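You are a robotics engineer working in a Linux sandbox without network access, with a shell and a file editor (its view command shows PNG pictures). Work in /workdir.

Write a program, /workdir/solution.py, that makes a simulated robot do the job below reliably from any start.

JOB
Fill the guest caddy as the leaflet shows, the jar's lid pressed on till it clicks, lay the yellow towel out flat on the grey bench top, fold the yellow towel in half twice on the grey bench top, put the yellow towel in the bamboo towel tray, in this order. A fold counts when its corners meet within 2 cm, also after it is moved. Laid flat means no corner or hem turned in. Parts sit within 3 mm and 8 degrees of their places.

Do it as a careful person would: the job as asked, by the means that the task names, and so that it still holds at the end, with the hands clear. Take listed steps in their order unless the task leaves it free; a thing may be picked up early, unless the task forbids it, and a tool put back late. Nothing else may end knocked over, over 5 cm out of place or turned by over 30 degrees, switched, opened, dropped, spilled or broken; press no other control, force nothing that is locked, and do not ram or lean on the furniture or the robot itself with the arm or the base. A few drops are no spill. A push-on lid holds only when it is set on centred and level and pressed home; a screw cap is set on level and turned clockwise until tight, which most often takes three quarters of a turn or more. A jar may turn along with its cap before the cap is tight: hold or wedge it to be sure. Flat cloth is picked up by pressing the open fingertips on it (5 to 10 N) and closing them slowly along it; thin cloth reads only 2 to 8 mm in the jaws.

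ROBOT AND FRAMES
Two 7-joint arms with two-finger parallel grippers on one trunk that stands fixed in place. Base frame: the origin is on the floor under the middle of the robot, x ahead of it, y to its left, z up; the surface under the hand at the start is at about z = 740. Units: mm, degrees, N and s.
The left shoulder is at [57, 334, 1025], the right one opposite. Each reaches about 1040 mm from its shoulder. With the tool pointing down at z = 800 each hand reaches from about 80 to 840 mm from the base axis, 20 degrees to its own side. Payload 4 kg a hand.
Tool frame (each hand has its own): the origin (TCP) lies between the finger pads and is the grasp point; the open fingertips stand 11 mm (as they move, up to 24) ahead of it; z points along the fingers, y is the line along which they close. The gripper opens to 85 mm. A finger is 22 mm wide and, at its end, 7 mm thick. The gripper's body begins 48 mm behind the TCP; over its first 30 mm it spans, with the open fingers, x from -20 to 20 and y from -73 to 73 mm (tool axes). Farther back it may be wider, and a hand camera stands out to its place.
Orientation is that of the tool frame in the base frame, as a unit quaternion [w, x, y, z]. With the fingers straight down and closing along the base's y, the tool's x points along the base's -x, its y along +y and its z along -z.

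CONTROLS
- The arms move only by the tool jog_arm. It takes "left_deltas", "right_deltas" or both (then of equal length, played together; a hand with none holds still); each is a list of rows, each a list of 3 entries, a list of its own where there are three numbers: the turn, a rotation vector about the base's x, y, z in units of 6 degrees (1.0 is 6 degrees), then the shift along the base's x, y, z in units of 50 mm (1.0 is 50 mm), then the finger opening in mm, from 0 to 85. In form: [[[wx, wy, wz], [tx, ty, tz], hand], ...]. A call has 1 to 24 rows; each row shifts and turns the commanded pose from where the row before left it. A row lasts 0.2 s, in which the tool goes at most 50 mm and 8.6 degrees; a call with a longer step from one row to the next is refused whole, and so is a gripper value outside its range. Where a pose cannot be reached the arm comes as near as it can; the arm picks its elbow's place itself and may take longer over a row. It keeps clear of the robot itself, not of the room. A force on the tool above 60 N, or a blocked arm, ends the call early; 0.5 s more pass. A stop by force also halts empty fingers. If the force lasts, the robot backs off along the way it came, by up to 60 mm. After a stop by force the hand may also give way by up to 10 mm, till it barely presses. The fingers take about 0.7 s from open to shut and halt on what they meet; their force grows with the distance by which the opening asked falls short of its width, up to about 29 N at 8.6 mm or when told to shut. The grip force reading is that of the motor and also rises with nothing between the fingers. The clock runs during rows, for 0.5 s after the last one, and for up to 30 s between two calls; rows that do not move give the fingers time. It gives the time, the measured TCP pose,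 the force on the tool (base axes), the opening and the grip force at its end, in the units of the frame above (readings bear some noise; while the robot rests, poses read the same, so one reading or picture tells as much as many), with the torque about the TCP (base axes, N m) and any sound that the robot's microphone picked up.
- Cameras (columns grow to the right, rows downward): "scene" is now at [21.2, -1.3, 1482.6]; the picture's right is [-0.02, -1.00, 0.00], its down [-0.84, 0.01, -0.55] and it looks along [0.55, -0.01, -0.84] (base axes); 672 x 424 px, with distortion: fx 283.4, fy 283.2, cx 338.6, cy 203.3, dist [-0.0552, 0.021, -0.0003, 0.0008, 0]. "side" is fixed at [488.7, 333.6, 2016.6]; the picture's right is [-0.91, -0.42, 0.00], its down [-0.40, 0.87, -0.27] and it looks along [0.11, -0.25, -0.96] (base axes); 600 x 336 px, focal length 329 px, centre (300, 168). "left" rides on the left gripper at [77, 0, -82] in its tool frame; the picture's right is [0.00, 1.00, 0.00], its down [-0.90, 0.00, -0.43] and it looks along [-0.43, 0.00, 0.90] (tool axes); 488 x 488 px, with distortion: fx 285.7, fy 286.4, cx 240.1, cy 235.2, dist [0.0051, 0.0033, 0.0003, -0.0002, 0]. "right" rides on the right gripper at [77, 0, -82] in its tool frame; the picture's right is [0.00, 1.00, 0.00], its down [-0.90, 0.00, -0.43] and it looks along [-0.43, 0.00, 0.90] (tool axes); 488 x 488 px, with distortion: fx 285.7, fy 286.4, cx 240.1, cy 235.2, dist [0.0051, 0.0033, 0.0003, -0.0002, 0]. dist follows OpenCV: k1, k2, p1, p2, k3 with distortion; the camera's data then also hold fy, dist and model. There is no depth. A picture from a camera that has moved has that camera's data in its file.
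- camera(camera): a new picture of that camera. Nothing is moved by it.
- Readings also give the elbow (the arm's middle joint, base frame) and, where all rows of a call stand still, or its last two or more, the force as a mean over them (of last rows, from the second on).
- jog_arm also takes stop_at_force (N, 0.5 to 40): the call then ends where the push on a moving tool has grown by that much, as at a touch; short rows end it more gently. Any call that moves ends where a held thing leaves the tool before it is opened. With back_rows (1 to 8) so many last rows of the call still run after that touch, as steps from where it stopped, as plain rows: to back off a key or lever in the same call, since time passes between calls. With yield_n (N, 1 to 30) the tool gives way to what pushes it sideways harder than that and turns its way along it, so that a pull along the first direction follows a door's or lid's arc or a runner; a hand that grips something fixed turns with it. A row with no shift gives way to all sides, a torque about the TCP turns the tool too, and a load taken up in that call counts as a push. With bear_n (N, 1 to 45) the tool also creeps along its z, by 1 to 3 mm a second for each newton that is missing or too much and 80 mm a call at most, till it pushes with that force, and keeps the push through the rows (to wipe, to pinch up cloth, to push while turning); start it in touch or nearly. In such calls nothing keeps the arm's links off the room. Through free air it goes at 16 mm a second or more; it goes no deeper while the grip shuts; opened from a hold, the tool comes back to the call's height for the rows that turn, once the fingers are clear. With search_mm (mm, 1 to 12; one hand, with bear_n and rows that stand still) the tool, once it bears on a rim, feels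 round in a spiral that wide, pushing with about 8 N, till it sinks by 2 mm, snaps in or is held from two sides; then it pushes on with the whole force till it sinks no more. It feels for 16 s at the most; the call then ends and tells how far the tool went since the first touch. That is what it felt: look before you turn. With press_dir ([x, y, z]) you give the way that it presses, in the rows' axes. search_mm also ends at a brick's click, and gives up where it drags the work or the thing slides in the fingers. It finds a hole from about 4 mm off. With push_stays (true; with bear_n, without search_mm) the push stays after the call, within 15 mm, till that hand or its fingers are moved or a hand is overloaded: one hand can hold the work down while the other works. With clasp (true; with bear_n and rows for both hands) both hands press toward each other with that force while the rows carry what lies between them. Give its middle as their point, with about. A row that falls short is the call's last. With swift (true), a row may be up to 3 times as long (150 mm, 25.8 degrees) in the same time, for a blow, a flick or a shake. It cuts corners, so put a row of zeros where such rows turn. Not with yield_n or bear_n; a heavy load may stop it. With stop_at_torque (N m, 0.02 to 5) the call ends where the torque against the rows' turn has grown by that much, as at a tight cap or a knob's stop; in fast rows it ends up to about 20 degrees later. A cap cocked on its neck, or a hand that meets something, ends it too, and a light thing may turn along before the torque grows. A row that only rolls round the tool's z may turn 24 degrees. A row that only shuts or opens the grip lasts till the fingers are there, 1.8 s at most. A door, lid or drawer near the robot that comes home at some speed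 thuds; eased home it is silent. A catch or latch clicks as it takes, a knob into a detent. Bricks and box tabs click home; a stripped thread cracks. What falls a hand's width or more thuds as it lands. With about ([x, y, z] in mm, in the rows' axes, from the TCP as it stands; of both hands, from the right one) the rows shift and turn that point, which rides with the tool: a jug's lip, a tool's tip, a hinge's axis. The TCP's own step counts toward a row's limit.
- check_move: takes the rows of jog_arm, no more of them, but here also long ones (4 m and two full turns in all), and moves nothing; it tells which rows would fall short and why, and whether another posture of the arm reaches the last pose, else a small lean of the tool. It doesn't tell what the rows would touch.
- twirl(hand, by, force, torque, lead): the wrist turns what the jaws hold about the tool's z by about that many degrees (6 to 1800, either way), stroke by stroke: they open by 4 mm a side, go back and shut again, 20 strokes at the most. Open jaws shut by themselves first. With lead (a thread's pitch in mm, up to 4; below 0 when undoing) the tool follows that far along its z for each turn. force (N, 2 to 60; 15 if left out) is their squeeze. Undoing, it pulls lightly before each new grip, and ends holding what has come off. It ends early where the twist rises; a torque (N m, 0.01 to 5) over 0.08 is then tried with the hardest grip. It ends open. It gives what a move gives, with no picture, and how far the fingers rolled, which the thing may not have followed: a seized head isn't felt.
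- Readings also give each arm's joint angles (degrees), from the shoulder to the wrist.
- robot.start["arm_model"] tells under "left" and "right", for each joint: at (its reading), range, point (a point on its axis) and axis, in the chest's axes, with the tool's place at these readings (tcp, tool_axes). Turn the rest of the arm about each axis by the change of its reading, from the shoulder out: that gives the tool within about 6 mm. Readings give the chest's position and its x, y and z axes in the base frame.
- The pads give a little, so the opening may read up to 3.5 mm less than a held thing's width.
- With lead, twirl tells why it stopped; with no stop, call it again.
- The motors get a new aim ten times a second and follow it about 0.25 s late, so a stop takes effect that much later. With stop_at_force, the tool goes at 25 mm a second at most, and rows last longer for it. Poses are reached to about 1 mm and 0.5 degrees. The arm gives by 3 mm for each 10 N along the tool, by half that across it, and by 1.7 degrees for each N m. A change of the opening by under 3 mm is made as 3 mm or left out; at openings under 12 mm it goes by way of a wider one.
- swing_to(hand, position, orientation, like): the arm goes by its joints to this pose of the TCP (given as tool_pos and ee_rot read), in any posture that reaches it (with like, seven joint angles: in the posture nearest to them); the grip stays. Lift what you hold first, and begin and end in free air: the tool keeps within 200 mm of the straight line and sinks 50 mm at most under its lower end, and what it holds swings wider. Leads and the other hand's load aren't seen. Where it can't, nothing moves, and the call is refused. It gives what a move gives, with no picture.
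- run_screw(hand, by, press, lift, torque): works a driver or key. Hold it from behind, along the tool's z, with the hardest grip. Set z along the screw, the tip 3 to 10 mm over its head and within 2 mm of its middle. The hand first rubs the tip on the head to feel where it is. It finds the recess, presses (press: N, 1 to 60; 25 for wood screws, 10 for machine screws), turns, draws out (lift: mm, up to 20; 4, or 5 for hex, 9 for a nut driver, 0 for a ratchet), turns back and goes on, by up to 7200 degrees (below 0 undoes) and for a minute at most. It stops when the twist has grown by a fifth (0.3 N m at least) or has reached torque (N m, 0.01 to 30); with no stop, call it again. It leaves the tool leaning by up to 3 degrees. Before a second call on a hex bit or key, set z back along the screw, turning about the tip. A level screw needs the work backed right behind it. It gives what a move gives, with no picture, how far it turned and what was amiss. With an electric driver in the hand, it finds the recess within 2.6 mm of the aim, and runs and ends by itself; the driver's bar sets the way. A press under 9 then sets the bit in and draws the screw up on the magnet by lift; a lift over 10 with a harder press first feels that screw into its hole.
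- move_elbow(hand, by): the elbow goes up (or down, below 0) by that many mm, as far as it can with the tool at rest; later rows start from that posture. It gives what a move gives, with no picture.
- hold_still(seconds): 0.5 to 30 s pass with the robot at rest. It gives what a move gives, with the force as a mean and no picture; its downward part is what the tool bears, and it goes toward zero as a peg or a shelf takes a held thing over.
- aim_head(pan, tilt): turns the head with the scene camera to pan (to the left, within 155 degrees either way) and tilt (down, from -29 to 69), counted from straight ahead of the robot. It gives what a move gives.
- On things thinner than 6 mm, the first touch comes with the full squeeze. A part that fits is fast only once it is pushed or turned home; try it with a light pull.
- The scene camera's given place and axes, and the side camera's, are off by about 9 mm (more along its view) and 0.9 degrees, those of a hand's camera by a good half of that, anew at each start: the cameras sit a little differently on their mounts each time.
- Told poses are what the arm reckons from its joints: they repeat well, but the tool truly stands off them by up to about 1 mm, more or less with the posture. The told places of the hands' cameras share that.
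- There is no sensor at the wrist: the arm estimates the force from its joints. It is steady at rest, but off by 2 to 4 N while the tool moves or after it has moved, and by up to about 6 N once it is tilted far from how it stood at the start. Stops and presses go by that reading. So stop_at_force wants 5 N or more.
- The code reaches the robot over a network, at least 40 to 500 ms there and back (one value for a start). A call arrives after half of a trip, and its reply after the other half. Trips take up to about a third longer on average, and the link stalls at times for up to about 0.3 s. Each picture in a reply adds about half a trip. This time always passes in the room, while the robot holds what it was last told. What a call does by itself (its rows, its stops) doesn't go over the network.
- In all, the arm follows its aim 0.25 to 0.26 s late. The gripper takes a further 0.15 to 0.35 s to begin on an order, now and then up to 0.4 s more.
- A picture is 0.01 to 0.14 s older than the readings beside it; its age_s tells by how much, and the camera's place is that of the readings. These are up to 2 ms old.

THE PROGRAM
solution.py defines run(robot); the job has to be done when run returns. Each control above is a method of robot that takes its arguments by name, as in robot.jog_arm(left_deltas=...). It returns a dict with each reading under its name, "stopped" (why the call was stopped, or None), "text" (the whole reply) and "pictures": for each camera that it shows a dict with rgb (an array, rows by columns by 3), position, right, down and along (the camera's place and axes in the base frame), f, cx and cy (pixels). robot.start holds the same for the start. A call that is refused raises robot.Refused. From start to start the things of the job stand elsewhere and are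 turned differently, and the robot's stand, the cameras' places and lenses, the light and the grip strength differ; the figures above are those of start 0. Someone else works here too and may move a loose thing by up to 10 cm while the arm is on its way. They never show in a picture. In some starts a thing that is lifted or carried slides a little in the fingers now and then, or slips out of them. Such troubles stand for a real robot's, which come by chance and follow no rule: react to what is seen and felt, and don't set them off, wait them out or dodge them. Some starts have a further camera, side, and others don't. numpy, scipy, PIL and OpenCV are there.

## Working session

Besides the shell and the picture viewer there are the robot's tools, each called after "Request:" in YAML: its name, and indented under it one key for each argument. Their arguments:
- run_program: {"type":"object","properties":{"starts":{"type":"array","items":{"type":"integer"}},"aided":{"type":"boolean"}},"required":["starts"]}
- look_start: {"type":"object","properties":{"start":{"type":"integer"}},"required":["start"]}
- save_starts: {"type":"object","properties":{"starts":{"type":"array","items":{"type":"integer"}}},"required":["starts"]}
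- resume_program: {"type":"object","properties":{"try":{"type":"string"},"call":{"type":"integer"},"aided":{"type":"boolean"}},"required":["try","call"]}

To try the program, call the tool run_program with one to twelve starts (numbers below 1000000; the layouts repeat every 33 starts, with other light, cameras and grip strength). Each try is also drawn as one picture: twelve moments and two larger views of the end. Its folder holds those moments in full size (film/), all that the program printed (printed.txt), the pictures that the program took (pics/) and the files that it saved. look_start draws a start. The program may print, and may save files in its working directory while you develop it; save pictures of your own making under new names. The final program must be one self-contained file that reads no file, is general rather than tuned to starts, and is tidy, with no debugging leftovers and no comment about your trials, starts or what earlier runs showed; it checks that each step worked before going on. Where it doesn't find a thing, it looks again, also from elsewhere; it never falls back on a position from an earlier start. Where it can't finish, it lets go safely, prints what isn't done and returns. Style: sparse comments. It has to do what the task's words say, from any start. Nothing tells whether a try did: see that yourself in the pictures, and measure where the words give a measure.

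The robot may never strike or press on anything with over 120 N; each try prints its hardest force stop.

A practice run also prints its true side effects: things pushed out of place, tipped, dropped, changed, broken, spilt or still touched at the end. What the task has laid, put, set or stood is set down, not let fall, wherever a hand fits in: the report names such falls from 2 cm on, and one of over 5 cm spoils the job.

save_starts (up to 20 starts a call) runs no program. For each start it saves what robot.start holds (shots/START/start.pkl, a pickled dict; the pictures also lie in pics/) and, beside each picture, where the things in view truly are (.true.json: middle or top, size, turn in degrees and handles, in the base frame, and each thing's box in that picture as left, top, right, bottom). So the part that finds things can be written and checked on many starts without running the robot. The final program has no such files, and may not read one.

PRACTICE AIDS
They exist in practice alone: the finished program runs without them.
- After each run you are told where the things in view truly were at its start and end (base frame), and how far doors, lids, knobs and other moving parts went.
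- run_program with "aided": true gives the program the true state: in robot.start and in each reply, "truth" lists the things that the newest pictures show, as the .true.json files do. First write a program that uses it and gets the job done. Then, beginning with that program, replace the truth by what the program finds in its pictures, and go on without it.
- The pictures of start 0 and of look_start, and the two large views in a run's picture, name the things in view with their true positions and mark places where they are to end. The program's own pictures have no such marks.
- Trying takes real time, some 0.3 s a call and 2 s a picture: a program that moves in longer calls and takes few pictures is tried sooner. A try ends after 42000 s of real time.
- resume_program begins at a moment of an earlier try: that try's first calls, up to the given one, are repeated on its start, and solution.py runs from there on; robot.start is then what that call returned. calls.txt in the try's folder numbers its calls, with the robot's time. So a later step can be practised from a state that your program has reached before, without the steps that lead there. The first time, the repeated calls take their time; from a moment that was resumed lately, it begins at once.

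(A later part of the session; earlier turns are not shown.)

```bash
cd /workdir/dev; cat p50_cloth.py p55_towel.py
```

```text
# ---------------------------------------------------------------- handling cloth

LEANS = {0: 0, 16: 1.6, -16: 1.6, 30: 3, -30: 3}
HOVER = 130.0
PRESS = {"press_dir": [0, 0, -1]}
Spot = namedtuple("Spot", "p height along")


def flat(degrees):
    return toward(degrees)[:2]


class Pinch(namedtuple("Pinch", "p along thickness opening dip follow bias", defaults=(3.0, 52.0, 0.0, True, 0.0))):
    """Fingers that close on the line along, which points into the cloth; the outer one may dip to the bench beside it."""

    @classmethod
    def on_hem(cls, corner, side):
        """A single layer only gathers along a hem; side is -1 for the one clockwise of the corner's middle line."""
        pinch = cls(None, None, bias=side * corner.angle / 2)
        spot = pinch.spot(corner.p, 0, corner.inward)
        return pinch._replace(p=spot.p, along=spot.along)

    def spot(self, corner, height, inward):
        """Where the fingertips are when the pinched corner is at a place."""
        along = inward + self.bias
        return Spot(corner + 31 * flat(along) + 11 * flat(along - 90 * np.sign(self.bias)), height, along)

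    @property
    def sweep(self):
        """The hand follows its outer finger, so that the inner one keeps the rest of the towel in place."""
        return toward(self.along) * self.follow * (self.opening / 2 - 4)


class Hold:
    """A pinch, with the side that the hand faces and its lean about the closing line."""

    def __init__(self, hand, pinch, twist, lean):
        self.hand, self.pinch, self.twist, self.lean = hand, pinch, twist, lean
        down = self.pose(Spot(pinch.p, pinch.thickness + 2, pinch.along), level=pinch.opening > 0)
        R = turn(toward(pinch.along + 90), -np.degrees(pinch.dip / (pinch.opening + 7))) @ down.R
        self.down = Pose(down.apply([0, 0, 24]) - 24 * R[:, 2] - pinch.dip / 2 * Z, R)

    def pose(self, spot, level=False):
        """The tool's pose with the fingertips at a spot."""
        R = facing(spot.along + self.twist, self.lean)
        tips = vec(spot.p, self.hand.rig.bench.z + spot.height)
        pose = self.hand.eased(Pose(tips - 24 * R[:, 2], R), R[:, 1] if level else None)
        return pose.shifted(Z * 11 * np.abs(pose.R[2, :2]).sum())

    @property
    def place(self):
        return self.hand.pose.apply([0, 0, 24])[:2]

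    @property
    def along(self):
        return self.hand.pose.R[:, 1] * -np.sign(self.twist)


class Fingers:
    """Pinches, carries and drags cloth. A path is a function that gives the spots for a hold."""

    def __init__(self, rig):
        self.rig, self.holds = rig, {}

    def plan(self, pinches, path):
        """The cost of the best holds for the pinches, and those holds with their poses."""
        @functools.cache
        def option(hand, twist, lean):
            if hand in pinches:
                hold = Hold(hand, pinches[hand], twist, lean)
                poses = [hand.eased(hold.down.shifted(HOVER * Z)), hold.down, *map(hold.pose, path(hold))]
                strain, q, _ = hand.route(poses[0], poses[1:], heed=len(pinches) == 1)
            else:
                hold, q = self.holds[hand], hand.joints
                poses = [hand.pose, hand.pose, *map(hold.pose, path(hold))]
                track = hand.chain.follow(q, poses)
                strain = min(hand.strain(track), 9) if track else np.inf
            return strain, hold, poses, strain < 10 and [hand.chain.body(q) for q in hand.chain.stations(q, poses)]

        hands = [hand for hand in self.rig.hands[::-1] if hand in pinches or hand in self.holds]
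        manners = [((twist, lean), cost) for twist in (90, -90) for lean, cost in LEANS.items()]
        choices = itertools.product(*[manners if hand in pinches else [((0, 0), 0)] for hand in hands])
        best, chosen = np.inf, None
        for choice in sorted(choices, key=lambda choice: sum(cost for _, cost in choice)):
            cost = sum(cost for _, cost in choice)
            if cost >= best:
                break
            options = [option(hand, *manner) for hand, (manner, _) in zip(hands, choice)]
            if all(bodies for *_, bodies in options):
                gap = min(map(apart, options[0][3], options[1][3])) if len(hands) == 2 else np.inf
                cost += sum(strain for strain, *_ in options) + max(0, 30 - gap) / 5
                if gap > 12 and cost < best:
                    best, chosen = cost, [(hold, poses) for _, hold, poses, _ in options if hold.hand in pinches]
        return best, chosen

    def reach(self, path, *choices):
        """Sets the fingers down for the first choice of pinches that comes easily, else for the best one."""
        best, chosen = np.inf, None
        for rank, pinches in enumerate(choices):
            if best > 4 + 3 * rank:
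                cost, holds = self.plan(pinches, path)
                if cost + 3 * rank < best:
                    best, chosen = cost + 3 * rank, holds
        if chosen is None:
            raise Trouble("the towel cannot be taken there")
        report("plan", round(best, 1), [(h.hand.name, h.twist, h.lean, round(h.pinch.bias), h.pinch.p) for h, _ in chosen])
        for hold, poses in chosen:
            other = self.rig.other(hold.hand)
            if other not in self.holds and hold.hand.route(poses[0], poses[1:])[0] >= 10:
                other.park()
            hold.hand.travel(poses[0], poses[1:], grip=hold.pinch.opening)
            self.holds[hold.hand] = hold
        self.rig.move({hold.hand: [hold.down.shifted(30 * Z), hold.down] for hold, _ in chosen}, step=25)
        return [hold for hold, _ in chosen]

    def pinch(self, path, *choices, force=10):
        holds = self.reach(path, *choices)
        steps = np.linspace(0, 1, 8)
        for _ in range(2):
            self.rig.play({hold.hand: [(hold.hand.pose, hold.pinch.opening)] * 3 for hold in holds}, bear_n=force, **PRESS)
            self.rig.play({hold.hand: [(hold.hand.pose.shifted(went * hold.pinch.sweep), hold.pinch.opening * (1 - shut))
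                                       for went, shut in zip([0, *steps, 1], [*steps, 1, 1])] for hold in holds},
                          bear_n=force, **PRESS)
            if self.rig.stopped:
                self.rig.play({hold.hand: [(hold.hand.pose, hold.hand.opening * (1 - shut)) for shut in (*steps, 1)]
                               for hold in holds}, bear_n=force, **PRESS)
            report("pinched", [hold.hand.opening for hold in holds])
            holds = [hold for hold in holds if hold.hand.opening < 2.2]
            if not holds:
                return
            for hold in holds:
                hold.hand.shift(15 * Z, grip=10)
                hold.hand.move(hold.down.shifted(15 * Z), grip=hold.pinch.opening)
                hold.hand.move(hold.down)
        raise Trouble("the pinch caught no cloth")

    def carry(self, path, part=slice(None), step=35, **options):
        self.rig.move({hand: [hold.pose(spot) for spot in path(hold)[part]] for hand, hold in self.holds.items()},
                      step=step, **options)

    def shake(self, by):
        self.rig.play({hand: [(hand.pose.shifted(sign * by), 0) for sign in (1, -1, 1, -1, 0)] for hand in self.holds}, swift=True)

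    def release(self, *hands):
        """Undoes the pinch, so that the gathered cloth unrolls outward."""
        holds = [self.holds[hand] for hand in hands]
        self.rig.play({hold.hand: [(hold.hand.pose.shifted(-t * norm(hold.pinch.sweep) * unit(hold.along * [1, 1, 0])),
                                    16 + t * (hold.pinch.opening - 16)) for t in np.linspace(0, 1, 6)] for hold in holds})
        self.withdraw(*hands)

    def withdraw(self, *hands):
        self.rig.move({hand: [hand.pose.shifted(30 * Z), hand.eased(hand.pose.shifted(HOVER * Z))] for hand in hands})
        for hand in hands:
            self.holds.pop(hand, None)

    def drag(self, strokes, thickness=3.0):
        """Presses shut fingers on the cloth and slides it from one point to another."""
        def path(hold):
            return [Spot(p, thickness + 2, 0) for p in np.linspace(*strokes[hold.hand], 4)[1:]]

        self.reach(path, {hand: Pinch(start, 0, thickness, 0) for hand, (start, _) in strokes.items()})
        self.carry(path, step=10, bear_n=5, **PRESS)
        self.withdraw(*strokes)


# ---------------------------------------------------------------- the towel

NEAR_HEM = 60.0


class TowelWork(Fingers):
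    def __init__(self, rig, caddy):
        super().__init__(rig)
        self.bench, self.caddy = rig.bench, caddy
        self.left, self.right = rig.hands
        self.tray = self.lane = self.tip = None
        rig.obstacles = [(FULL_CADDY, caddy)]

    def at(self, x, y):
        """A point so far in from the bench's front edge and to the left of the free lane's middle."""
        return vec(self.bench.front + x, self.lane + y)

    # ---- looking

    def find_tray(self):
        places = [self.bench.at(*place) for place in ((420, -420), (300, -380), (400, -250))]
        for place in ([self.tray.p] if self.tray else []) + places:
            sighting = search(BAMBOO, [self.right.look_at(place, -40, 0, 400)], standing(0, 0, self.bench.z))
            report("tray", BAMBOO, sighting)
            if sighting.good and sighting.seen > 0.8:
                self.tray = standing(*sighting.pose.p, wrap(sighting.pose.yaw, 180))
                return
        raise Trouble("the towel tray was not found")

    def prepare(self):
        """Finds the tray, sets the right camera's seat by it, and picks the lane between tray and caddy."""
        self.left.park()
        self.find_tray()
        views = [self.right.look_at(self.tray.p, yaw, pitch, distance)
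                 for yaw, pitch, distance in ((15, 12, 290), (-50, 0, 440), (-110, 0, 280))]
        sighting = fit(BAMBOO, self.tray, views, [8, 8, 0.3, 0, 0, 3], (9, 7, 5, 4, 3, 2, 1.5), mount_spread=[4, 4, 6, 0.6, 0.6, 0.6])
        report("calibration", BAMBOO, sighting, self.right.mount)
        if not sighting.good:
            self.right.mount = np.zeros(6)
            raise Trouble("the towel tray does not keep its place from picture to picture")
        self.tray = sighting.pose
        low, high = self.tray.apply(BAMBOO.points)[:, 1].max(), self.caddy.apply(CADDY.points)[:, 1].min()
        self.lane = min((low + high) / 2, low + TOWEL_SHORT / 2 + 60)

    def glance(self, hand, centre, yaw, height):
        eye = vec(centre, self.bench.z + height) - 15 * toward(yaw)
        for aside in (0, 25, -25, 50, -50):
            pose = hand.eased(Pose(eye, facing(yaw + aside, -8)))
            if hand.route(pose)[0] < 6:
                break
        hand.travel(pose, grip=85)
        view = hand.look()
        view.hide(self.caddy.apply(FULL_CADDY.solids[1]))
        return view

    def survey(self, hand, centre, yaw, height, thickness=3.0, whole=True):
        """The towel's outline; more pictures are taken where it is missing or runs out of sight."""
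        views, elsewhere = [], [self.at(*place) for place in ((380, 100), (200, -200), (150, 200))]
        while True:
            views.append(self.glance(hand, centre, yaw, height))
            outline = see_towel(views, self.bench, self.bench.z + thickness)
            note(views[-1], outline)
            if outline is None:
                if not elsewhere:
                    raise Trouble("the towel was not found")
                centre, height = elsewhere.pop(0), 400
            elif whole and outline.blind.any() and len(views) < 3:
                centre = (outline.rim[outline.blind].mean(0) * 2 + outline.middle) / 3
            else:
                return outline

    # ---- laying it flat

    def abreast(self, stations, span, inward, y=0.0):
        """A path for two corners side by side; inward is the left one's, and the right one's mirrors it."""
        return lambda hold: [hold.pinch.spot(self.at(x, y + hold.hand.side * (span + more) / 2), height, hold.hand.side * inward)
                             for x, height, more in stations]

    def trail(self, corners):
        """Lifts the towel by one of the corners and lays it down in a line behind the right hand."""
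        end = vec(self.bench.front + 100, self.bench.middle - 470)
        lines = [heading(self.bench.at(x, 0)[:2] - end) for x in range(150, 400, 20)]
        line = max(lines, key=lambda line: min(norm(end + 540 * flat(line) - self.caddy.p[:2]), 190) + line / 90)

        def path(hold):
            return [Spot(hold.pinch.p, 150, hold.pinch.along),
                    *[hold.pinch.spot(end + run * flat(line), height, line) for run, height in ((490, 500), (255, 255), (30, 30), (0, 14))]]

        self.pinch(path, *[{self.right: Pinch.on_hem(corner, side)} for corner in corners
                           for side in ((-1, 1) if norm(corner.sides[0]) > min(60, norm(corner.sides[1])) else (1, -1))])
        self.carry(path, slice(2), step=40)
        self.rig.wait(1)
        self.carry(path, slice(2, None))
        return end + 390 * flat(line)

    def lay_diagonal(self, tip):
        """With one corner held, takes the opposite one and lays the diagonal so that the other two show."""
        span = np.hypot(TOWEL_SHORT, TOWEL_LONG) - 12
        path = self.abreast([(220, 200, -20), (280, 310, -15), (280, 310, 0), (350, 270, 0), (230, 150, 0), (100, 35, 0), (70, 14, 0)],
                            span, -90, -10)
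        self.pinch(path, *[{self.left: Pinch.on_hem(tip, side)} for side in (-1, 1)])
        self.carry(path, slice(2))
        self.carry(self.abreast([(280, 310, 45)], span, -90, -10), step=3, stop_at_force=5)
        report("span", norm(self.holds[self.left].place - self.holds[self.right].place))
        self.carry(path, slice(2, 3))
        self.shake(45 * Z)
        self.carry(path, slice(3, 4))
        self.rig.wait(1)
        self.rig.picture("scene")
        self.carry(path, slice(4, None), step=25)

    def lay_flat(self, pinches, away):
        """Hangs the towel by a short hem and lays it down along the lane."""
        stations = ([(200, 200, -25), (100, 420, -15), (70, 400, -4), (105, 335, -4), (400, 60, -4), (455, 14, -4)] if away else
                    [(250, 220, -25), (430, 410, -15), (455, 395, -4), (425, 335, -4), (130, 60, -4), (75, 14, -4)])
        path = self.abreast(stations, TOWEL_SHORT, -135 if away else -45)
        self.pinch(path, pinches)
        self.carry(path, slice(3))
        self.rig.wait(1)
        self.rig.picture("scene")
        self.carry(path, slice(3, None), step=25)
        self.release(*self.rig.hands)

    def open_up(self, outline, attempt):
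        """From any heap to a towel that lies roughly flat."""
        def promise(corner):
            return norm(corner.p - outline.middle) - 2 * abs(corner.angle - 90) if self.tip is None else -norm(corner.p - self.tip)

        corners = sorted(outline.corners, key=promise, reverse=True)
        if not corners:
            raise Trouble("the towel shows no corner")
        self.tip = None
        tail = self.trail((corners[attempt % min(2, len(corners)):] + corners)[:3])
        held = self.holds[self.right].place
        tip = max(self.survey(self.left, tail, 70, 330, whole=False).corners, key=lambda c: norm(c.p - held), default=None)
        report("tip", tip, tip and norm(tip.p - held))
        if tip is None or norm(tip.p - held) < 400:
            self.tip = tip and tip.p
            raise Trouble("the towel was not held by a corner")
        self.lay_diagonal(tip)
        self.release(self.right)
        held = self.holds[self.left].place
        peaks = [c for c in self.survey(self.right, self.at(220, -20), -60, 400, whole=False).corners
                 if 215 < norm(c.p - held) < 310 and abs(c.angle - 90) < 25 and c.p[0] > held[0] + 100]
        report("peaks", peaks, held)
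        if not peaks:
            raise Trouble("no third corner showed")
        self.lay_flat({self.right: Pinch.on_hem(max(peaks, key=lambda c: c.p[1]), 1)}, away=True)

    def lay_again(self, hems):
        a, b = max(hems, key=lambda hem: min(norm(hem[0].sides[1]), norm(hem[1].sides[0])))
        away = a.p[1] < b.p[1]
        first, second = (self.right, self.left) if away else (self.left, self.right)
        self.lay_flat({first: Pinch.on_hem(a, 1), second: Pinch.on_hem(b, -1)}, away)

    def smooth(self, quad):
        """Drags the near or the far corners to their places, whichever pulls the towel straight."""
        near = quad.points[:, 0].mean() > self.bench.front + NEAR_HEM + TOWEL_LONG / 2 - 10
        x = NEAR_HEM + 22 - 25 if near else NEAR_HEM + TOWEL_LONG - 22 + 15
        corners = quad.corners[1:3] if near else quad.corners[::3]
        self.drag({hand: (corner.p + 31 * flat(corner.inward), self.at(x, hand.side * (TOWEL_SHORT / 2 - 20)))
                   for hand, corner in zip(self.rig.hands, corners)})

    def spread(self):
        """Works on the towel till it lies flat in the lane; gives its corners."""
        smoothed = laid = opened = 0
        for _ in range(12):
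            self.left.park()
            outline = self.survey(self.right, self.at(280, 15), -90, 470)
            quad = outline.quad()
            slack = np.array([TOWEL_LONG, TOWEL_SHORT] * 2) - quad.sides
            astray = quad.points[1:3].mean(0) - self.at(NEAR_HEM + 10, 0)
            report("quad", quad.points.tolist(), [bool(c) for c in quad.corners], quad.gap, slack, astray, quad.yaw)
            whole = all(quad.corners) and quad.gap < 25 and np.abs(slack).max() < 35
            if whole and quad.gap < 7 and slack.max() < 5 and (np.abs(astray) < [35, 20]).all() and abs(quad.yaw) < 4:
                return quad
            try:
                if whole and smoothed < 3:
                    smoothed += 1
                    self.smooth(quad)
                elif outline.short_hems() and laid < 2:
                    smoothed, laid = 0, laid + 1
                    self.lay_again(outline.short_hems())
                else:
                    smoothed, laid, opened = 0, 0, opened + 1
                    self.open_up(outline, (opened - 1) // 2)
            except Trouble as trouble:
                report("Trouble", trouble)
                self.let_go()
        raise Trouble("the towel could not be laid flat")

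    def let_go(self):
        """Lowers whatever is held onto the bench and opens the fingers."""
        for hand, hold in list(self.holds.items()):
            if hand.grip == 0 and hand.opening > 2.2:
                place = np.clip(hold.place, self.at(80, -150), self.at(250, 130)) if hand.pose.p[2] > self.bench.z + 80 else hold.place
                other = self.rig.other(hand)
                if other in self.holds and other.opening > 2.2 and other.grip == 0:
                    place = hold.place
                hand.move(hold.pose(Spot(place, 25, heading(hold.along))), may_stop=True)
        if self.holds:
            self.release(*self.holds)

    # ---- folding

    def fold_over(self, quad):
        """Carries the far corners over onto the near ones and brushes their turned-back tips flat."""
        far_left, near_left, near_right, far_right = quad.corners
        pinches = {self.left: Pinch.on_hem(far_left, -1), self.right: Pinch.on_hem(far_right, 1)}
        along, across = quad.yaw + 180, unit(near_right.p - near_left.p)
        goals = {self.left: near_left.p + 12 * across, self.right: near_right.p - 12 * across}

        def short_of(*stations):
            return lambda hold: [Spot(goals[hold.hand] - short * flat(along), height, along) for short, height in stations]

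        def path(hold):
            run = norm(goals[hold.hand] - hold.pinch.p) - 22 - 63
            arc = [(63 + (1 - t) * run, 22 + lift * (run + 30)) for t, lift in ((0.04, 0.08), (0.38, 0.37), (0.6, 0.37), (0.92, 0.1), (1, 0))]
            return short_of(*arc, (-15, 22))(hold)

        self.pinch(path, pinches)
        self.carry(path, slice(3), step=25)
        self.carry(path, slice(3, 5), step=20)
        self.rig.picture("right"); self.rig.picture("left")
        self.rig.play({hand: [(hand.pose, 30)] for hand in pinches})
        self.carry(short_of((58, 57)))
        for hand in pinches:
            hand.grip = 0
        self.carry(short_of((118, 57), (118, 42), (118, 13.5)), step=20)
        self.carry(short_of((86, 13.5), (64, 31), (48, 33), (24, 21), (-2, 18), (-8, 72)), step=9)
        self.rig.picture("right"); self.rig.picture("left")
        self.withdraw(*pinches)

    def fold_across(self, quad):
        """Lifts the halved towel by its middle and lays it down to the right."""
        far_left, near_left, near_right, far_right = quad.points
        along = quad.yaw - 90
        near = near_left + (near_right - near_left) * 4 / 9
        pinches = [Pinch(near + inset * flat(quad.yaw), along, 6, 64, follow=False) for inset in (17, 168)]

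        def path(hold):
            return [Spot(hold.pinch.p + ahead * flat(along), height, along)
                    for ahead, height in ((-10, 100), (-70, 185), (-70, 160), (-55, 132), (-5, 120), (50, 58), (75, 30))]

        self.pinch(path, dict(zip((self.left, self.right), pinches)), dict(zip((self.right, self.left), pinches)))
        self.carry(path, slice(2), step=30)
        self.rig.wait(1)
        self.rig.picture("right"); self.rig.picture("left")
        self.carry(path, slice(2, 5), step=15)
        self.carry(path, slice(5, None), step=20)
        self.rig.picture("right"); self.rig.picture("left")
        self.release(*self.rig.hands)

    def put_away(self, quad):
        """Pinches the four corners together, lifts the towel and lays it into the tray."""
        corner, yaw = quad.points[1], self.tray.yaw
        goal = self.tray.apply([-100, 76, 0])[:2]
        pinch = Pinch(corner + 29 * flat(quad.yaw - 40), quad.yaw - 40, 6, 70, 5)

        def path(hold):
            return [Spot(origin + 60 * flat(turned - 40) + ahead * flat(turned - 33), height, turned - 40)
                    for origin, turned, stations in ((corner, quad.yaw, ((25, 80), (100, 180), (150, 260))),
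                                                     (goal, yaw, ((175, 260), (185, 205), (110, 135), (5, 50), (0, 36), (8, 20))))
                    for ahead, height in stations]

        self.pinch(path, {self.right: pinch})
        self.rig.picture("right")
        self.carry(path, slice(3), step=20)
        self.rig.wait(1)
        self.rig.picture("scene")
        self.carry(path, slice(3, 5), step=25)
        self.rig.wait(1)
        self.carry(path, slice(5, 7), step=15)
        self.carry(path, slice(7, None), step=8)
        self.rig.picture("right")
        self.release(self.right)
        self.rig.picture("right")
```

```bash
cd /workdir/dev; cat p20_vision.py p25_bench.py p40_outline.py x15.py dev_common.py build.sh; cat x12.py
```

```text
# ---------------------------------------------------------------- pictures

def block(x, y, z):
    return np.array(list(itertools.product(x, y, z)), float)


def gripper_blocks(opening, knuckle_width=20):
    """Corners of convex parts that enclose the gripper, in the tool frame."""
    half, tip = opening / 2, tip_ahead(opening)
    parts = [block((-21, 21), (-45, 45), (-80, -46)), block((-38, 38), (-45, 45), (-150, -80))]
    for s in (-1, 1):
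        knuckle = block((-knuckle_width, knuckle_width), (s * half, s * (half + 27)), (tip - 52, tip - 40))
        parts.append(np.vstack([block((-11, 11), (s * half, s * (half + 8)), (tip,)),
                                block((-11, 11), (s * half, s * (half + 14)), (tip - 40,))]))
        parts.append(np.vstack([knuckle, block((-20, 20), (s * 10, s * (62 + half / 4)), (-80,))]))
    return parts


class View:
    """A picture and the geometry of its camera."""

    def __init__(self, picture, hand=None):
        self.rgb = picture["rgb"].astype(np.float32)
        self.told = Pose(vec(picture["position"]),
                         orthonormal(np.array([picture["right"], picture["down"], picture["along"]]).T))
        self.focal = vec(picture["f"], picture.get("fy", picture["f"]))
        self.centre = vec(picture["cx"], picture["cy"])
        self.dist = vec(picture.get("dist", np.zeros(5)))
        self.hand = hand
        self.free = np.ones(self.rgb.shape[:2], np.uint8)
        if hand:
            self.tool = hand.pose
            for part in gripper_blocks(hand.opening):
                self.hide(self.tool.apply(part), 14)

    def camera(self, mount=None):
        if self.hand is None:
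            return self.told
        mount = self.hand.mount if mount is None else mount
        return self.told @ Pose(mount[:3], turn(mount[3:], 1))

    def project(self, points, mount=None):
        eye = self.camera(mount)
        local = (np.asarray(points, float) - eye.p) @ eye.R
        x, y = np.moveaxis(np.clip(local[..., :2] / np.maximum(local[..., 2:], 5), -2.5, 2.5), -1, 0)
        k1, k2, p1, p2, _ = self.dist
        r = x * x + y * y
        gain = 1 + k1 * r + k2 * r * r
        bent = [x * gain + 2 * p1 * x * y + p2 * (r + 2 * x * x), y * gain + p1 * (r + 2 * y * y) + 2 * p2 * x * y]
        return np.stack(bent, -1) * self.focal + self.centre

    def locate(self, pixels, z):
        """Where the rays through the pixels meet a level plane."""
        eye = self.camera()
        flat = cv2.undistortPoints((np.reshape(pixels, (-1, 1, 2)) - self.centre) / self.focal, np.eye(3), self.dist)
        rays = np.c_[flat[:, 0], np.ones(len(flat))] @ eye.R.T
        return eye.p + rays * ((z - eye.p[2]) / np.minimum(rays[:, 2:], -1e-3))

    def hide(self, points, margin=2):
        hull = cv2.convexHull(self.project(points).round().astype(np.int32))
        cv2.fillPoly(self.free, [hull], 0)
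        cv2.polylines(self.free, [hull], True, 0, margin)

    def read(self, image, pixels, how=cv2.INTER_LINEAR):
        pixels = np.asarray(pixels, np.float32)
        return cv2.remap(image, pixels.reshape(len(pixels), -1, 2), None, how).reshape(pixels.shape[:-1] + image.shape[2:])

    def shows(self, pixels):
        inside = ((pixels > 3) & (pixels < np.array(self.free.shape[::-1]) - 4)).all(-1)
        return inside & (self.read(self.free, pixels, cv2.INTER_NEAREST) > 0)

    def grey(self, bench):
        """The colour in which this picture shows the bench top."""
        grid = Grid(bench.front + 30, bench.front + 580, bench.right + 30, bench.left - 30, 10)
        pixels = self.project(grid.points(bench.z))
        colours = self.read(self.rgb, pixels)[self.shows(pixels)]
        dull = colours[(np.ptp(colours, axis=1) < 0.25 * colours.max(1)) & (colours.max(1) > 50)]
        return np.median(dull if len(dull) > 20 else self.rgb.reshape(-1, 3), axis=0) + 1

    def chroma(self):
        """Hue and saturation as a point in the plane, with the bench's grey at its origin."""
        hue, saturation, _ = cv2.split(cv2.cvtColor(cv2.blur(self.rgb, (3, 3)) / self.hand.grey, cv2.COLOR_RGB2HSV))
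        return np.dstack(cv2.polarToCart(saturation, hue, angleInDegrees=True))

    def edge_distances(self):
        """For each of 8 directions, how many pixels away the nearest edge runs that way."""
        smooth = cv2.GaussianBlur(self.rgb, (0, 0), 0.8)
        dx, dy = cv2.Sobel(smooth, -1, 1, 0), cv2.Sobel(smooth, -1, 0, 1)
        channel = (dx ** 2 + dy ** 2).argmax(2)[..., None]
        dx, dy = (np.take_along_axis(d, channel, 2)[..., 0] for d in (dx, dy))
        edges = cv2.Canny(dx.astype(np.int16), dy.astype(np.int16), 12, 24, L2gradient=True) > 0
        direction = np.degrees(np.arctan2(dy, dx)) + 90
        return np.array([cv2.distanceTransform((~edges | (np.abs(wrap(direction - 22.5 * i, 180)) > 24)).astype(np.uint8),
                                               cv2.DIST_L2, 3) for i in range(8)])

    def edge_match(self, pixels, tangents, slack):
        """How well edges run through the pixels, give or take slack times the tangents' length."""
        direction = np.round(np.arctan2(tangents[..., 1], tangents[..., 0]) * 8 / np.pi).astype(int) % 8
        column, row = np.moveaxis(np.clip(pixels + 0.5, 0, np.array(self.free.shape[::-1]) - 1).astype(int), -1, 0)
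        tolerance = 1 + 0.7 * slack * np.median(np.linalg.norm(tangents[0], axis=-1))
        return 1 / (1 + (self.edge_distances[direction, row, column] / tolerance) ** 2)

    def trace(self, pose, contour, mount=None):
        """A contour's pixels and normals, and which of them are in sight."""
        pixels = self.project(pose.apply(contour[:, :3]), mount)
        normals = (self.project(pose.apply(contour[:, :3] + contour[:, 3:]), mount) - pixels) @ [[0, -1], [1, 0]]
        return pixels, normals / (np.linalg.norm(normals, axis=1, keepdims=True) + 1e-9), self.shows(pixels[None])[0]

    def nearest_edges(self, pixels, normals, reach):
        """The strongest edge within reach along each normal, and whether there is one."""
        steps = np.arange(-reach - 0.75, reach + 0.76, 0.25)
        probes = pixels[:, None] + steps[:, None] * normals[:, None]
        profile = sum(self.read(self.rgb, probes + side * normals[:, None, ::-1] * [1, -1], cv2.INTER_CUBIC) for side in (-1, 0, 1))
        slope = np.linalg.norm(profile[:, 4:] - profile[:, :-4], axis=2) / 3
        before, here, after = slope[:, :-2], slope[:, 1:-1], slope[:, 2:]
        peaks = here * ((here >= before) & (here >= after)) / (1 + (steps[3:-3] / reach) ** 2)
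        at = np.arange(len(pixels)), peaks.argmax(1)
        between = 0.125 * (before[at] - after[at]) / np.minimum(before[at] - 2 * here[at] + after[at], -1e-6)
        return pixels + normals * (steps[3:-3][at[1]] + between)[:, None], peaks[at] > 3

    def plan(self, grid, z):
        """The picture laid out on a level plane, and where it is valid."""
        pixels = self.project(grid.points(z))
        return self.read(self.rgb, pixels), self.shows(pixels)


class Grid:
    """Cells of a plan view; rows run along x and columns along y."""

    def __init__(self, x0, x1, y0, y1, cell):
        self.origin, self.cell = vec(x0, y0), cell
        self.shape = int((x1 - x0) / cell) + 1, int((y1 - y0) / cell) + 1

    def place(self, cells):
        return self.origin + np.asarray(cells, float) * self.cell

    def points(self, z):
        return np.dstack([self.place(np.dstack(np.indices(self.shape))), np.full(self.shape, z)])


def find_bench(views, z=740.0):
    """The bench, from the shadow lines at the foot of its side walls and the drop at its front edge."""
    grid = Grid(30, 900, -900, 900, 3)
    depth, width = 160, int(BENCH_WIDTH / 3)
    sides = fronts = 0
    for view in views:
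        slack = 6 if view.hand else 45
        rgb, valid = view.plan(grid, z)
        light = cv2.GaussianBlur(np.log(rgb.mean(2) + 10), (0, 0), 1.2)
        valid = cv2.erode(valid.astype(np.uint8), np.ones((15, 15)))
        lines = np.cumsum(valid * np.clip(np.minimum(np.roll(light, 7, 1), np.roll(light, -7, 1)) - light, 0, 0.2), 0)
        drops = np.cumsum(valid * np.clip(np.roll(light, -2, 0) - np.roll(light, 2, 0), -0.4, 0.4), 1)
        lines = gaussian_filter1d(maximum_filter1d(lines[depth:] - lines[:-depth], slack // 3 + 1, 1), slack / 6 + 1, 1)
        sides += lines[:, width:] + lines[:, :-width]
        fronts += gaussian_filter1d((drops[:, width:] - drops[:, :-width])[:-depth], slack / 12 + 0.5, 0)
    column = (3 * sides + fronts).max(0).argmax()
    front, right = grid.place([fronts[:, column].argmax(), column])
    return Bench(front, right + BENCH_WIDTH, z)


# ---------------------------------------------------------------- seeing the towel

TOWEL_SHORT, TOWEL_LONG = 294.0, 392.0
Corner = namedtuple("Corner", "p inward angle sides")


class Quad(namedtuple("Quad", "points corners gap")):
    """Far left, near left, near right and far right; corners has None where the outline has no square one."""

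    @property
    def sides(self):
        """Lengths of the left, near, right and far side."""
        return np.linalg.norm(np.roll(self.points, -1, 0) - self.points, axis=1)

    @property
    def yaw(self):
        return heading(self.points[0] - self.points[1] + self.points[3] - self.points[2])


def yellowness(rgb, grey):
    """Above 1 for the towel, below 1 for wood; glare pales them both."""
    r, g, b = np.moveaxis(rgb / grey, -1, 0)
    return (np.minimum(r, g) - b) / (np.maximum(r, g) + 0.08) / np.interp(rgb[..., 0], [190, 245], [0.41, 0.315])


def fit_line(points):
    middle = points.mean(0)
    along = np.linalg.svd(points - middle, full_matrices=False)[2][0]
    return middle, along * np.sign(along @ (points[-1] - points[0]))


def cross(a, b):
    return a[..., 0] * b[..., 1] - a[..., 1] * b[..., 0]


def meet(first, second):
    (p, u), (q, v) = first, second
    return p + u * cross(q - p, v) / cross(u, v)


def see_towel(views, bench, z, cell=1.5):
    """The outline of the largest yellow patch, laid on a level plane."""
    grid = Grid(bench.front - 60, bench.front + BENCH_DEPTH - 60, bench.right, bench.left, cell)
    score, seen = np.zeros(grid.shape), np.zeros(grid.shape, bool)
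    for view in views:
        rgb, valid = view.plan(grid, z)
        fresh = valid & ~seen
        score[fresh] = yellowness(rgb[fresh], view.grey(bench))
        seen |= valid
    core = cv2.morphologyEx((score > 1).astype(np.uint8), cv2.MORPH_OPEN, np.ones((3, 3)))
    count, labels = cv2.connectedComponents(cv2.dilate(core, np.ones((5, 5))) & (score > 0.6))
    weight = np.bincount(labels[core > 0], minlength=count)
    if weight.max() * cell ** 2 < 2500:
        return None
    mask = (labels == weight.argmax()).astype(np.uint8)
    cells = max(cv2.findContours(mask, cv2.RETR_EXTERNAL, cv2.CHAIN_APPROX_NONE)[0], key=len)[:, 0, ::-1]
    blind = cv2.dilate((~seen).astype(np.uint8), np.ones((7, 7)), borderValue=1)[tuple(cells.T)] > 0
    return Outline(gaussian_filter1d(grid.place(cells), 1.2, axis=0, mode="wrap"), blind)


class Outline:
    """The towel's silhouette as an anticlockwise rim with a point at each millimetre; blind marks where sight ends."""

    def __init__(self, rim, blind):
        run = np.cumsum(np.linalg.norm(rim - np.roll(rim, 1, 0), axis=1))
        marks = np.arange(run[0], run[-1])
        self.rim = np.c_[np.interp(marks, run, rim[:, 0]), np.interp(marks, run, rim[:, 1])]
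        self.blind = np.interp(marks, run, blind) > 0
        if cross(self.rim, np.roll(self.rim, -1, 0)).sum() < 0:
            self.rim, self.blind = self.rim[::-1], self.blind[::-1]
        self.area = cross(self.rim, np.roll(self.rim, -1, 0)).sum() / 2
        self.middle = self.rim.mean(0)
        self.corners = self.find_corners()

    def depth(self, point):
        """How far inside the silhouette a point lies."""
        return cv2.pointPolygonTest(self.rim.astype(np.float32), tuple(map(float, point[:2])), True)

    def straight_run(self, start, way):
        """The rim points from one of them on, as far as they keep to a line."""
        order = (start + way * np.arange(min(450, len(self.rim) // 2))) % len(self.rim)
        points, end = self.rim[order], 20
        while end + 5 < len(points) and not self.blind[order[end:end + 5]].any():
            chord = unit(points[end + 5] - points[3])
            if np.abs(cross(points[3:end + 5] - points[3], chord)).max() > 2.5 + end / 70:
                break
            end += 5
        return points[3:end]

    def find_corners(self):
        back, ahead = np.roll(self.rim, 20, 0) - self.rim, np.roll(self.rim, -20, 0) - self.rim
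        angles = np.degrees(np.arctan2(cross(ahead, back), (ahead * back).sum(1))) % 360
        sharpest = minimum_filter1d(angles, 31, mode="wrap")
        clear = ~maximum_filter1d(self.blind, 41, mode="wrap")
        corners = []
        for i in np.flatnonzero((angles == sharpest) & (angles < 140) & clear):
            runs = [self.straight_run(i, way) for way in (1, -1)]
            (_, u), (_, v) = lines = [fit_line(run[:50]) for run in runs]
            tip = meet(*lines) if abs(cross(u, v)) > 0.3 else self.rim[i]
            tip = tip if norm(tip - self.rim[i]) < 8 else self.rim[i]
            angle = np.degrees(np.arccos(np.clip(u @ v, -1, 1)))
            corners.append(Corner(tip, heading(u + v), angle, [run[-1] - tip for run in runs]))
        return corners

    def quad(self):
        box = cv2.boxPoints(cv2.minAreaRect(self.rim.astype(np.float32)))
        yaw = wrap(heading(box[1] - box[0]), 90)
        points, corners = [], []
        for outward in yaw + np.array([45, 135, 225, 315]):
            tip = self.rim[(self.rim @ toward(outward)[:2]).argmax()]
            corner = next((c for c in self.corners if norm(c.p - tip) < 10 and abs(c.angle - 90) < 20), None)
            points.append(corner.p if corner else tip)
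            corners.append(corner)
        polygon = np.float32(points)
        gap = max(abs(cv2.pointPolygonTest(polygon, tuple(p), True)) for p in self.rim[::4].tolist())
        return Quad(np.array(points), corners, np.inf if self.blind.any() else gap)

    def short_hems(self):
        """Pairs of square corners with a short hem between them, which runs anticlockwise."""
        square = [c for c in self.corners if abs(c.angle - 90) < 18]
        return [(a, b) for a, b in itertools.permutations(square, 2) if -30 < norm(b.p - a.p) - TOWEL_SHORT < 12
                and abs(wrap(heading(b.p - a.p) - a.inward + 45)) < 15 and abs(wrap(heading(a.p - b.p) - b.inward - 45)) < 15]
SHOW_TOWEL=True
def score(tag):
    t=TRUTH['yellow towel']; d=np.array(t['own_corners'],float)[:,:2]
    print('SCORE',tag,'open',t['lies_open'],'top',t['top_z'],'spread %.0f'%max(norm(a-b) for a in d for b in d),np.array(t['own_corners']).astype(int).tolist())
@guarded
def run(robot):
    rig=Rig(robot); b=rig.bench=truth_bench(robot); L,R=rig.hands
    if b.room(L.pose.p)<120: L.shift(Y*(b.room(L.pose.p)-120))
    c=TRUTH['walnut guest caddy']
    w=TowelWork(rig,standing(*c['centre'][:2],740,c['yaw']+CADDY_YAW)); w.prepare()
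    q=w.spread(); score('flat')
    w.fold_over(q); L.park()
    q=w.survey(R,q.points[1:3].mean(0)+[100,0],-70,330,9).quad(); report('quad1',q.points.tolist(),q.sides,q.gap); score('fold1')
    w.fold_across(q); L.park()
    q=w.survey(R,q.points.mean(0)+[-20,-20],-70,220,12).quad(); report('quad2',q.points.tolist(),q.sides,q.gap); score('fold2')
    w.put_away(q)
    q=w.survey(R,w.tray.p[:2],-60,250,18).quad(); report('quad3',q.points.tolist(),q.sides,q.gap); score('tray')
CADDY_YAW=0

np.set_printoptions(precision=1, suppress=True, linewidth=200, legacy='1.25')
import os, pickle, builtins, traceback
_LOG = open('log.txt', 'w', buffering=1) if 'runs' in os.getcwd() else None
def print(*a, **k): builtins.print(*a, **k, file=_LOG)
START = int(os.environ.get('N') or (os.getcwd().split('start')[-1].split('_')[0] if 'start' in os.getcwd() else 0))
def resumed(robot):
    if 'arm_model' not in robot.start:
        first = pickle.load(open(f'/workdir/shots/{START % 33}/start.pkl', 'rb'))
        robot.start = {**first, **robot.start, 'resumed': True}
    import glob, json
    for f in glob.glob(f'/workdir/shots/{START % 33}/pics/*.true.json'):
        for t in json.load(open(f))['things']: TRUTH[t['name']] = t
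def guarded(f):
    def run(robot):
        resumed(robot)
        try: f(robot)
        except Exception:
            print(traceback.format_exc()); builtins.print(traceback.format_exc()[-200:])
    return run
_call = Rig.call
TRUTH = {}
import time as _time
_T0 = _time.time(); print('wall clock', _T0)
def _predict(h, rows):
    p, q, big = h.pose, h.joints, 0
    for w, t, g in rows:
        p = Pose(p.p + 50 * np.array(t), turn(w, 6) @ p.R)
        n = h.chain.settle(q, p, 6)[0]; big = max(big, np.abs(n - q).max()); q = n
    return q, big
def _logged(self, control, **a):
    pred = {h: _predict(h, a[h.name + '_deltas']) for h in self.hands if h.name + '_deltas' in a}
    r = _call(self, control, **a)
    for h, (q, big) in pred.items():
        if not r['stopped'] and np.abs(q - h.joints).max() > 6: print('   ELBOW?', h.name, 'predicted', q.round(), 'step', round(big, 1))
    self.n = getattr(self, 'n', 0) + 1
    for t in r.get('truth', []): TRUTH[t['name']] = t
    if control == 'camera':
        t = TRUTH.get('yellow towel')
        print(f'#{self.n} camera', a['camera'], (str(t['own_corners']).replace('.0',''), t['lies_open'], t['top_z']) if t and SHOW_TOWEL else '')
    else:
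        hs = [h for h in self.hands if h.name + '_deltas' in a or a.get('hand') == h.name] or self.hands
        o = {k: v for k, v in a.items() if k not in ('left_deltas', 'right_deltas', 'position', 'orientation', 'like', 'hand')}
        extra = {k: v for k, v in r.items() if not k.startswith(('left_', 'right_', 'chest', 'head', 'truth', 'pictures', 'text', 'time_s', 'stopped')) and 'joints allow' not in k}
        print(f'#{self.n} {control[:5]} t={r["time_s"]} w={_time.time()-_T0:.0f}', o or '', *[f'{h.name[0]} {h.pose.p} j{np.round(h.joints).astype(int)} F{h.force} o{h.opening}' for h in hs], (r['stopped'] or '')[:110], extra or '')
    return r
Rig.call = _logged
SHOW_TOWEL = False
def truth_bench(robot):
    for t in robot.start.get('truth', []): TRUTH[t['name']] = t
    b = TRUTH['grey bench top']['top']
    return Bench(b[0] - 390, b[1] + 570, 740.0)
def note(view, o):
    print('   outline area %.0f' % o.area, 'blind %.2f' % o.blind.mean(), *['%s a%d s%d/%d' % (c.p.round(), c.angle, norm(c.sides[0]), norm(c.sides[1])) for c in o.corners])

NAMES={'green bottle':'green shampoo bottle','yellow bottle':'yellow conditioner bottle','blue bottle':'blue shower gel bottle','pink bottle':'pink body milk bottle','jar':'cotton pad jar','tumbler':'white tumbler','soap dish':'guest soap dish','soap':'lavender soap bar','lid':'wooden jar lid','caddy':'walnut guest caddy','towel tray':'bamboo towel tray'}
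def report(what, *a):
    a=list(a)
    if a and isinstance(a[0],Shape):
        sh,s=a[:2]; t=TRUTH.get(NAMES[sh.name],{}); c=s.pose.apply(sh.size*Z/2)
        a[:2]=[sh.name,c,'yaw %.1f'%s.pose.yaw if sh.period else '','q %.2f %.2f %.2f'%tuple(s[1:]),'err',c-vec(t.get('centre',t.get('top',[0,0,0]))),'tilt',t.get('tilt'),'|']
    print('  >',what,*a)
#!/bin/bash
# build.sh EXPERIMENT : parts + dev logging + experiment
cd /workdir; cat dev/p[1-8][0-9]_*.py dev/dev_common.py dev/$1 > solution.py
SHOW_TOWEL=True
def corners(): return np.array(TRUTH['yellow towel']['own_corners'],float)[:,:2]
def fold(w,P,goals,tops,back,brush=True):
    rig=w.rig
    def at(st): return lambda hold:[Spot(goals[hold.hand]+a*toward(hold.pinch.along)[:2],tops[hold.hand]+h,hold.pinch.along) for a,h in st]
    def path(hold):
        pinch=hold.pinch; start=pinch.p+22*toward(pinch.along)[:2]; run=at([(-back,0)])(hold)[0].p-start; n=norm(run)+30
        return [Spot(start+t*run,tops[hold.hand]+10+lift*n,pinch.along) for t,lift in ((0.04,0.08),(0.38,0.37),(0.6,0.37),(0.92,0.1),(1,0))]+at([(15,10)])(hold)
    w.pinch(P,path,10); w.carry(path,slice(3),step=25); w.carry(path,slice(3,5),step=20)
    rig.picture('right')
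    rig.play({h:[(h.pose,30)] for h in P})
    w.carry(at([(5-back,45)]))
    for h in P: rig.picture(h.name)
    if brush:
        for h in P: h.grip=0
        w.carry(at([(-112,45),(-112,30),(-112,1.5)]),step=20)
        w.carry(at([(-80,1.5),(-58,19),(-42,21),(-18,9),(8,6),(14,60)]),step=9)
        for h in P: rig.picture(h.name)
    w.holds.clear()
def transfer(w,c,g,P,fin):
    rig=w.rig; R=rig.right; u=toward(33)[:2]; a=toward(P.along)
    off=P.p-c+(P.opening/2-4)*a[:2]
    path=lambda hold:[Spot(o+off+a*u,h,P.along) for o,a,h in ((c,25,80),(c,100,180),(c,150,260),(g,175,260),(g,185,205),(g,110,135),(g,5,50),*fin(g))]
    w.pinch({R:P},path,10); rig.picture('right')
    w.carry(path,slice(3),step=20); rig.wait(1); rig.picture('scene')
    w.carry(path,slice(3,5),step=25); rig.wait(1)
    w.carry(path,slice(5,7),step=15); rig.picture('right')
    w.carry(path,slice(7,None),step=8); rig.picture('right')
    R.stay(3,bear_n=6,press_dir=[0,0,-1])
    rig.play({R:[(R.pose.shifted(-a*t*24),16+48*t) for t in np.linspace(0,1,8)]},bear_n=6,press_dir=[0,0,-1]); rig.picture('right')
    R.shift(-vec(u,0)*20,step=6,bear_n=6,press_dir=[0,0,-1])
    w.withdraw(R); rig.picture('right')
@guarded
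def run(robot):
    rig=Rig(robot); b=rig.bench=truth_bench(robot); L,R=rig.hands
    w=TowelWork(rig,b.middle-170); mock='V' in os.environ; x,y=X[:2],Y[:2]
    c=np.array([[685,-21],[687,-315],[289,-322],[288,-27.]])
    u=unit(c[1]-c[0]); v=unit(c[3]-c[0])
    fold(w,{L:hem_pinch(c[0],v,u),R:hem_pinch(c[1],v,-u)},{L:c[3]+19*u+3*x,R:c[2]-2*u+3*x},{L:12,R:12},57)
    d=corners() if not mock else c[[3,2,2,3]]; print('FOLD1',d[0]-d[3],d[1]-d[2])
    if max(norm(d[0]-d[3]),norm(d[1]-d[2]))>19: return
    w.park(L); l,r=vec((d[0]+d[3])[0]/2,d[3][1]),vec((d[1]+d[2])[0]/2,d[2][1])
    fold(w,{R:Pinch(l-26*y+15*x,-90,6,64,5),L:Pinch(l-24*y+172*x,-90,6,64,5)},{R:r+15*x,L:r+172*x},{R:24,L:34},69,False)
    w.withdraw(L,R); w.park(L)
    if not mock: w.survey(R,vec(400,-240),-60,230); d=corners(); print('FOLD2',(d-d[2]).tolist())
    c=d.mean(0) if not mock else vec(300,-320)
    transfer(w,c,vec(530,-518),Pinch(c+26*toward(40)[:2],40,6,64,5,1),lambda g:[(g,5,36),(g,25,16)])
    if not mock: w.survey(R,vec(610,-450),-60,230); d=corners(); print('FOLD3',(d-d[2]).tolist())
```

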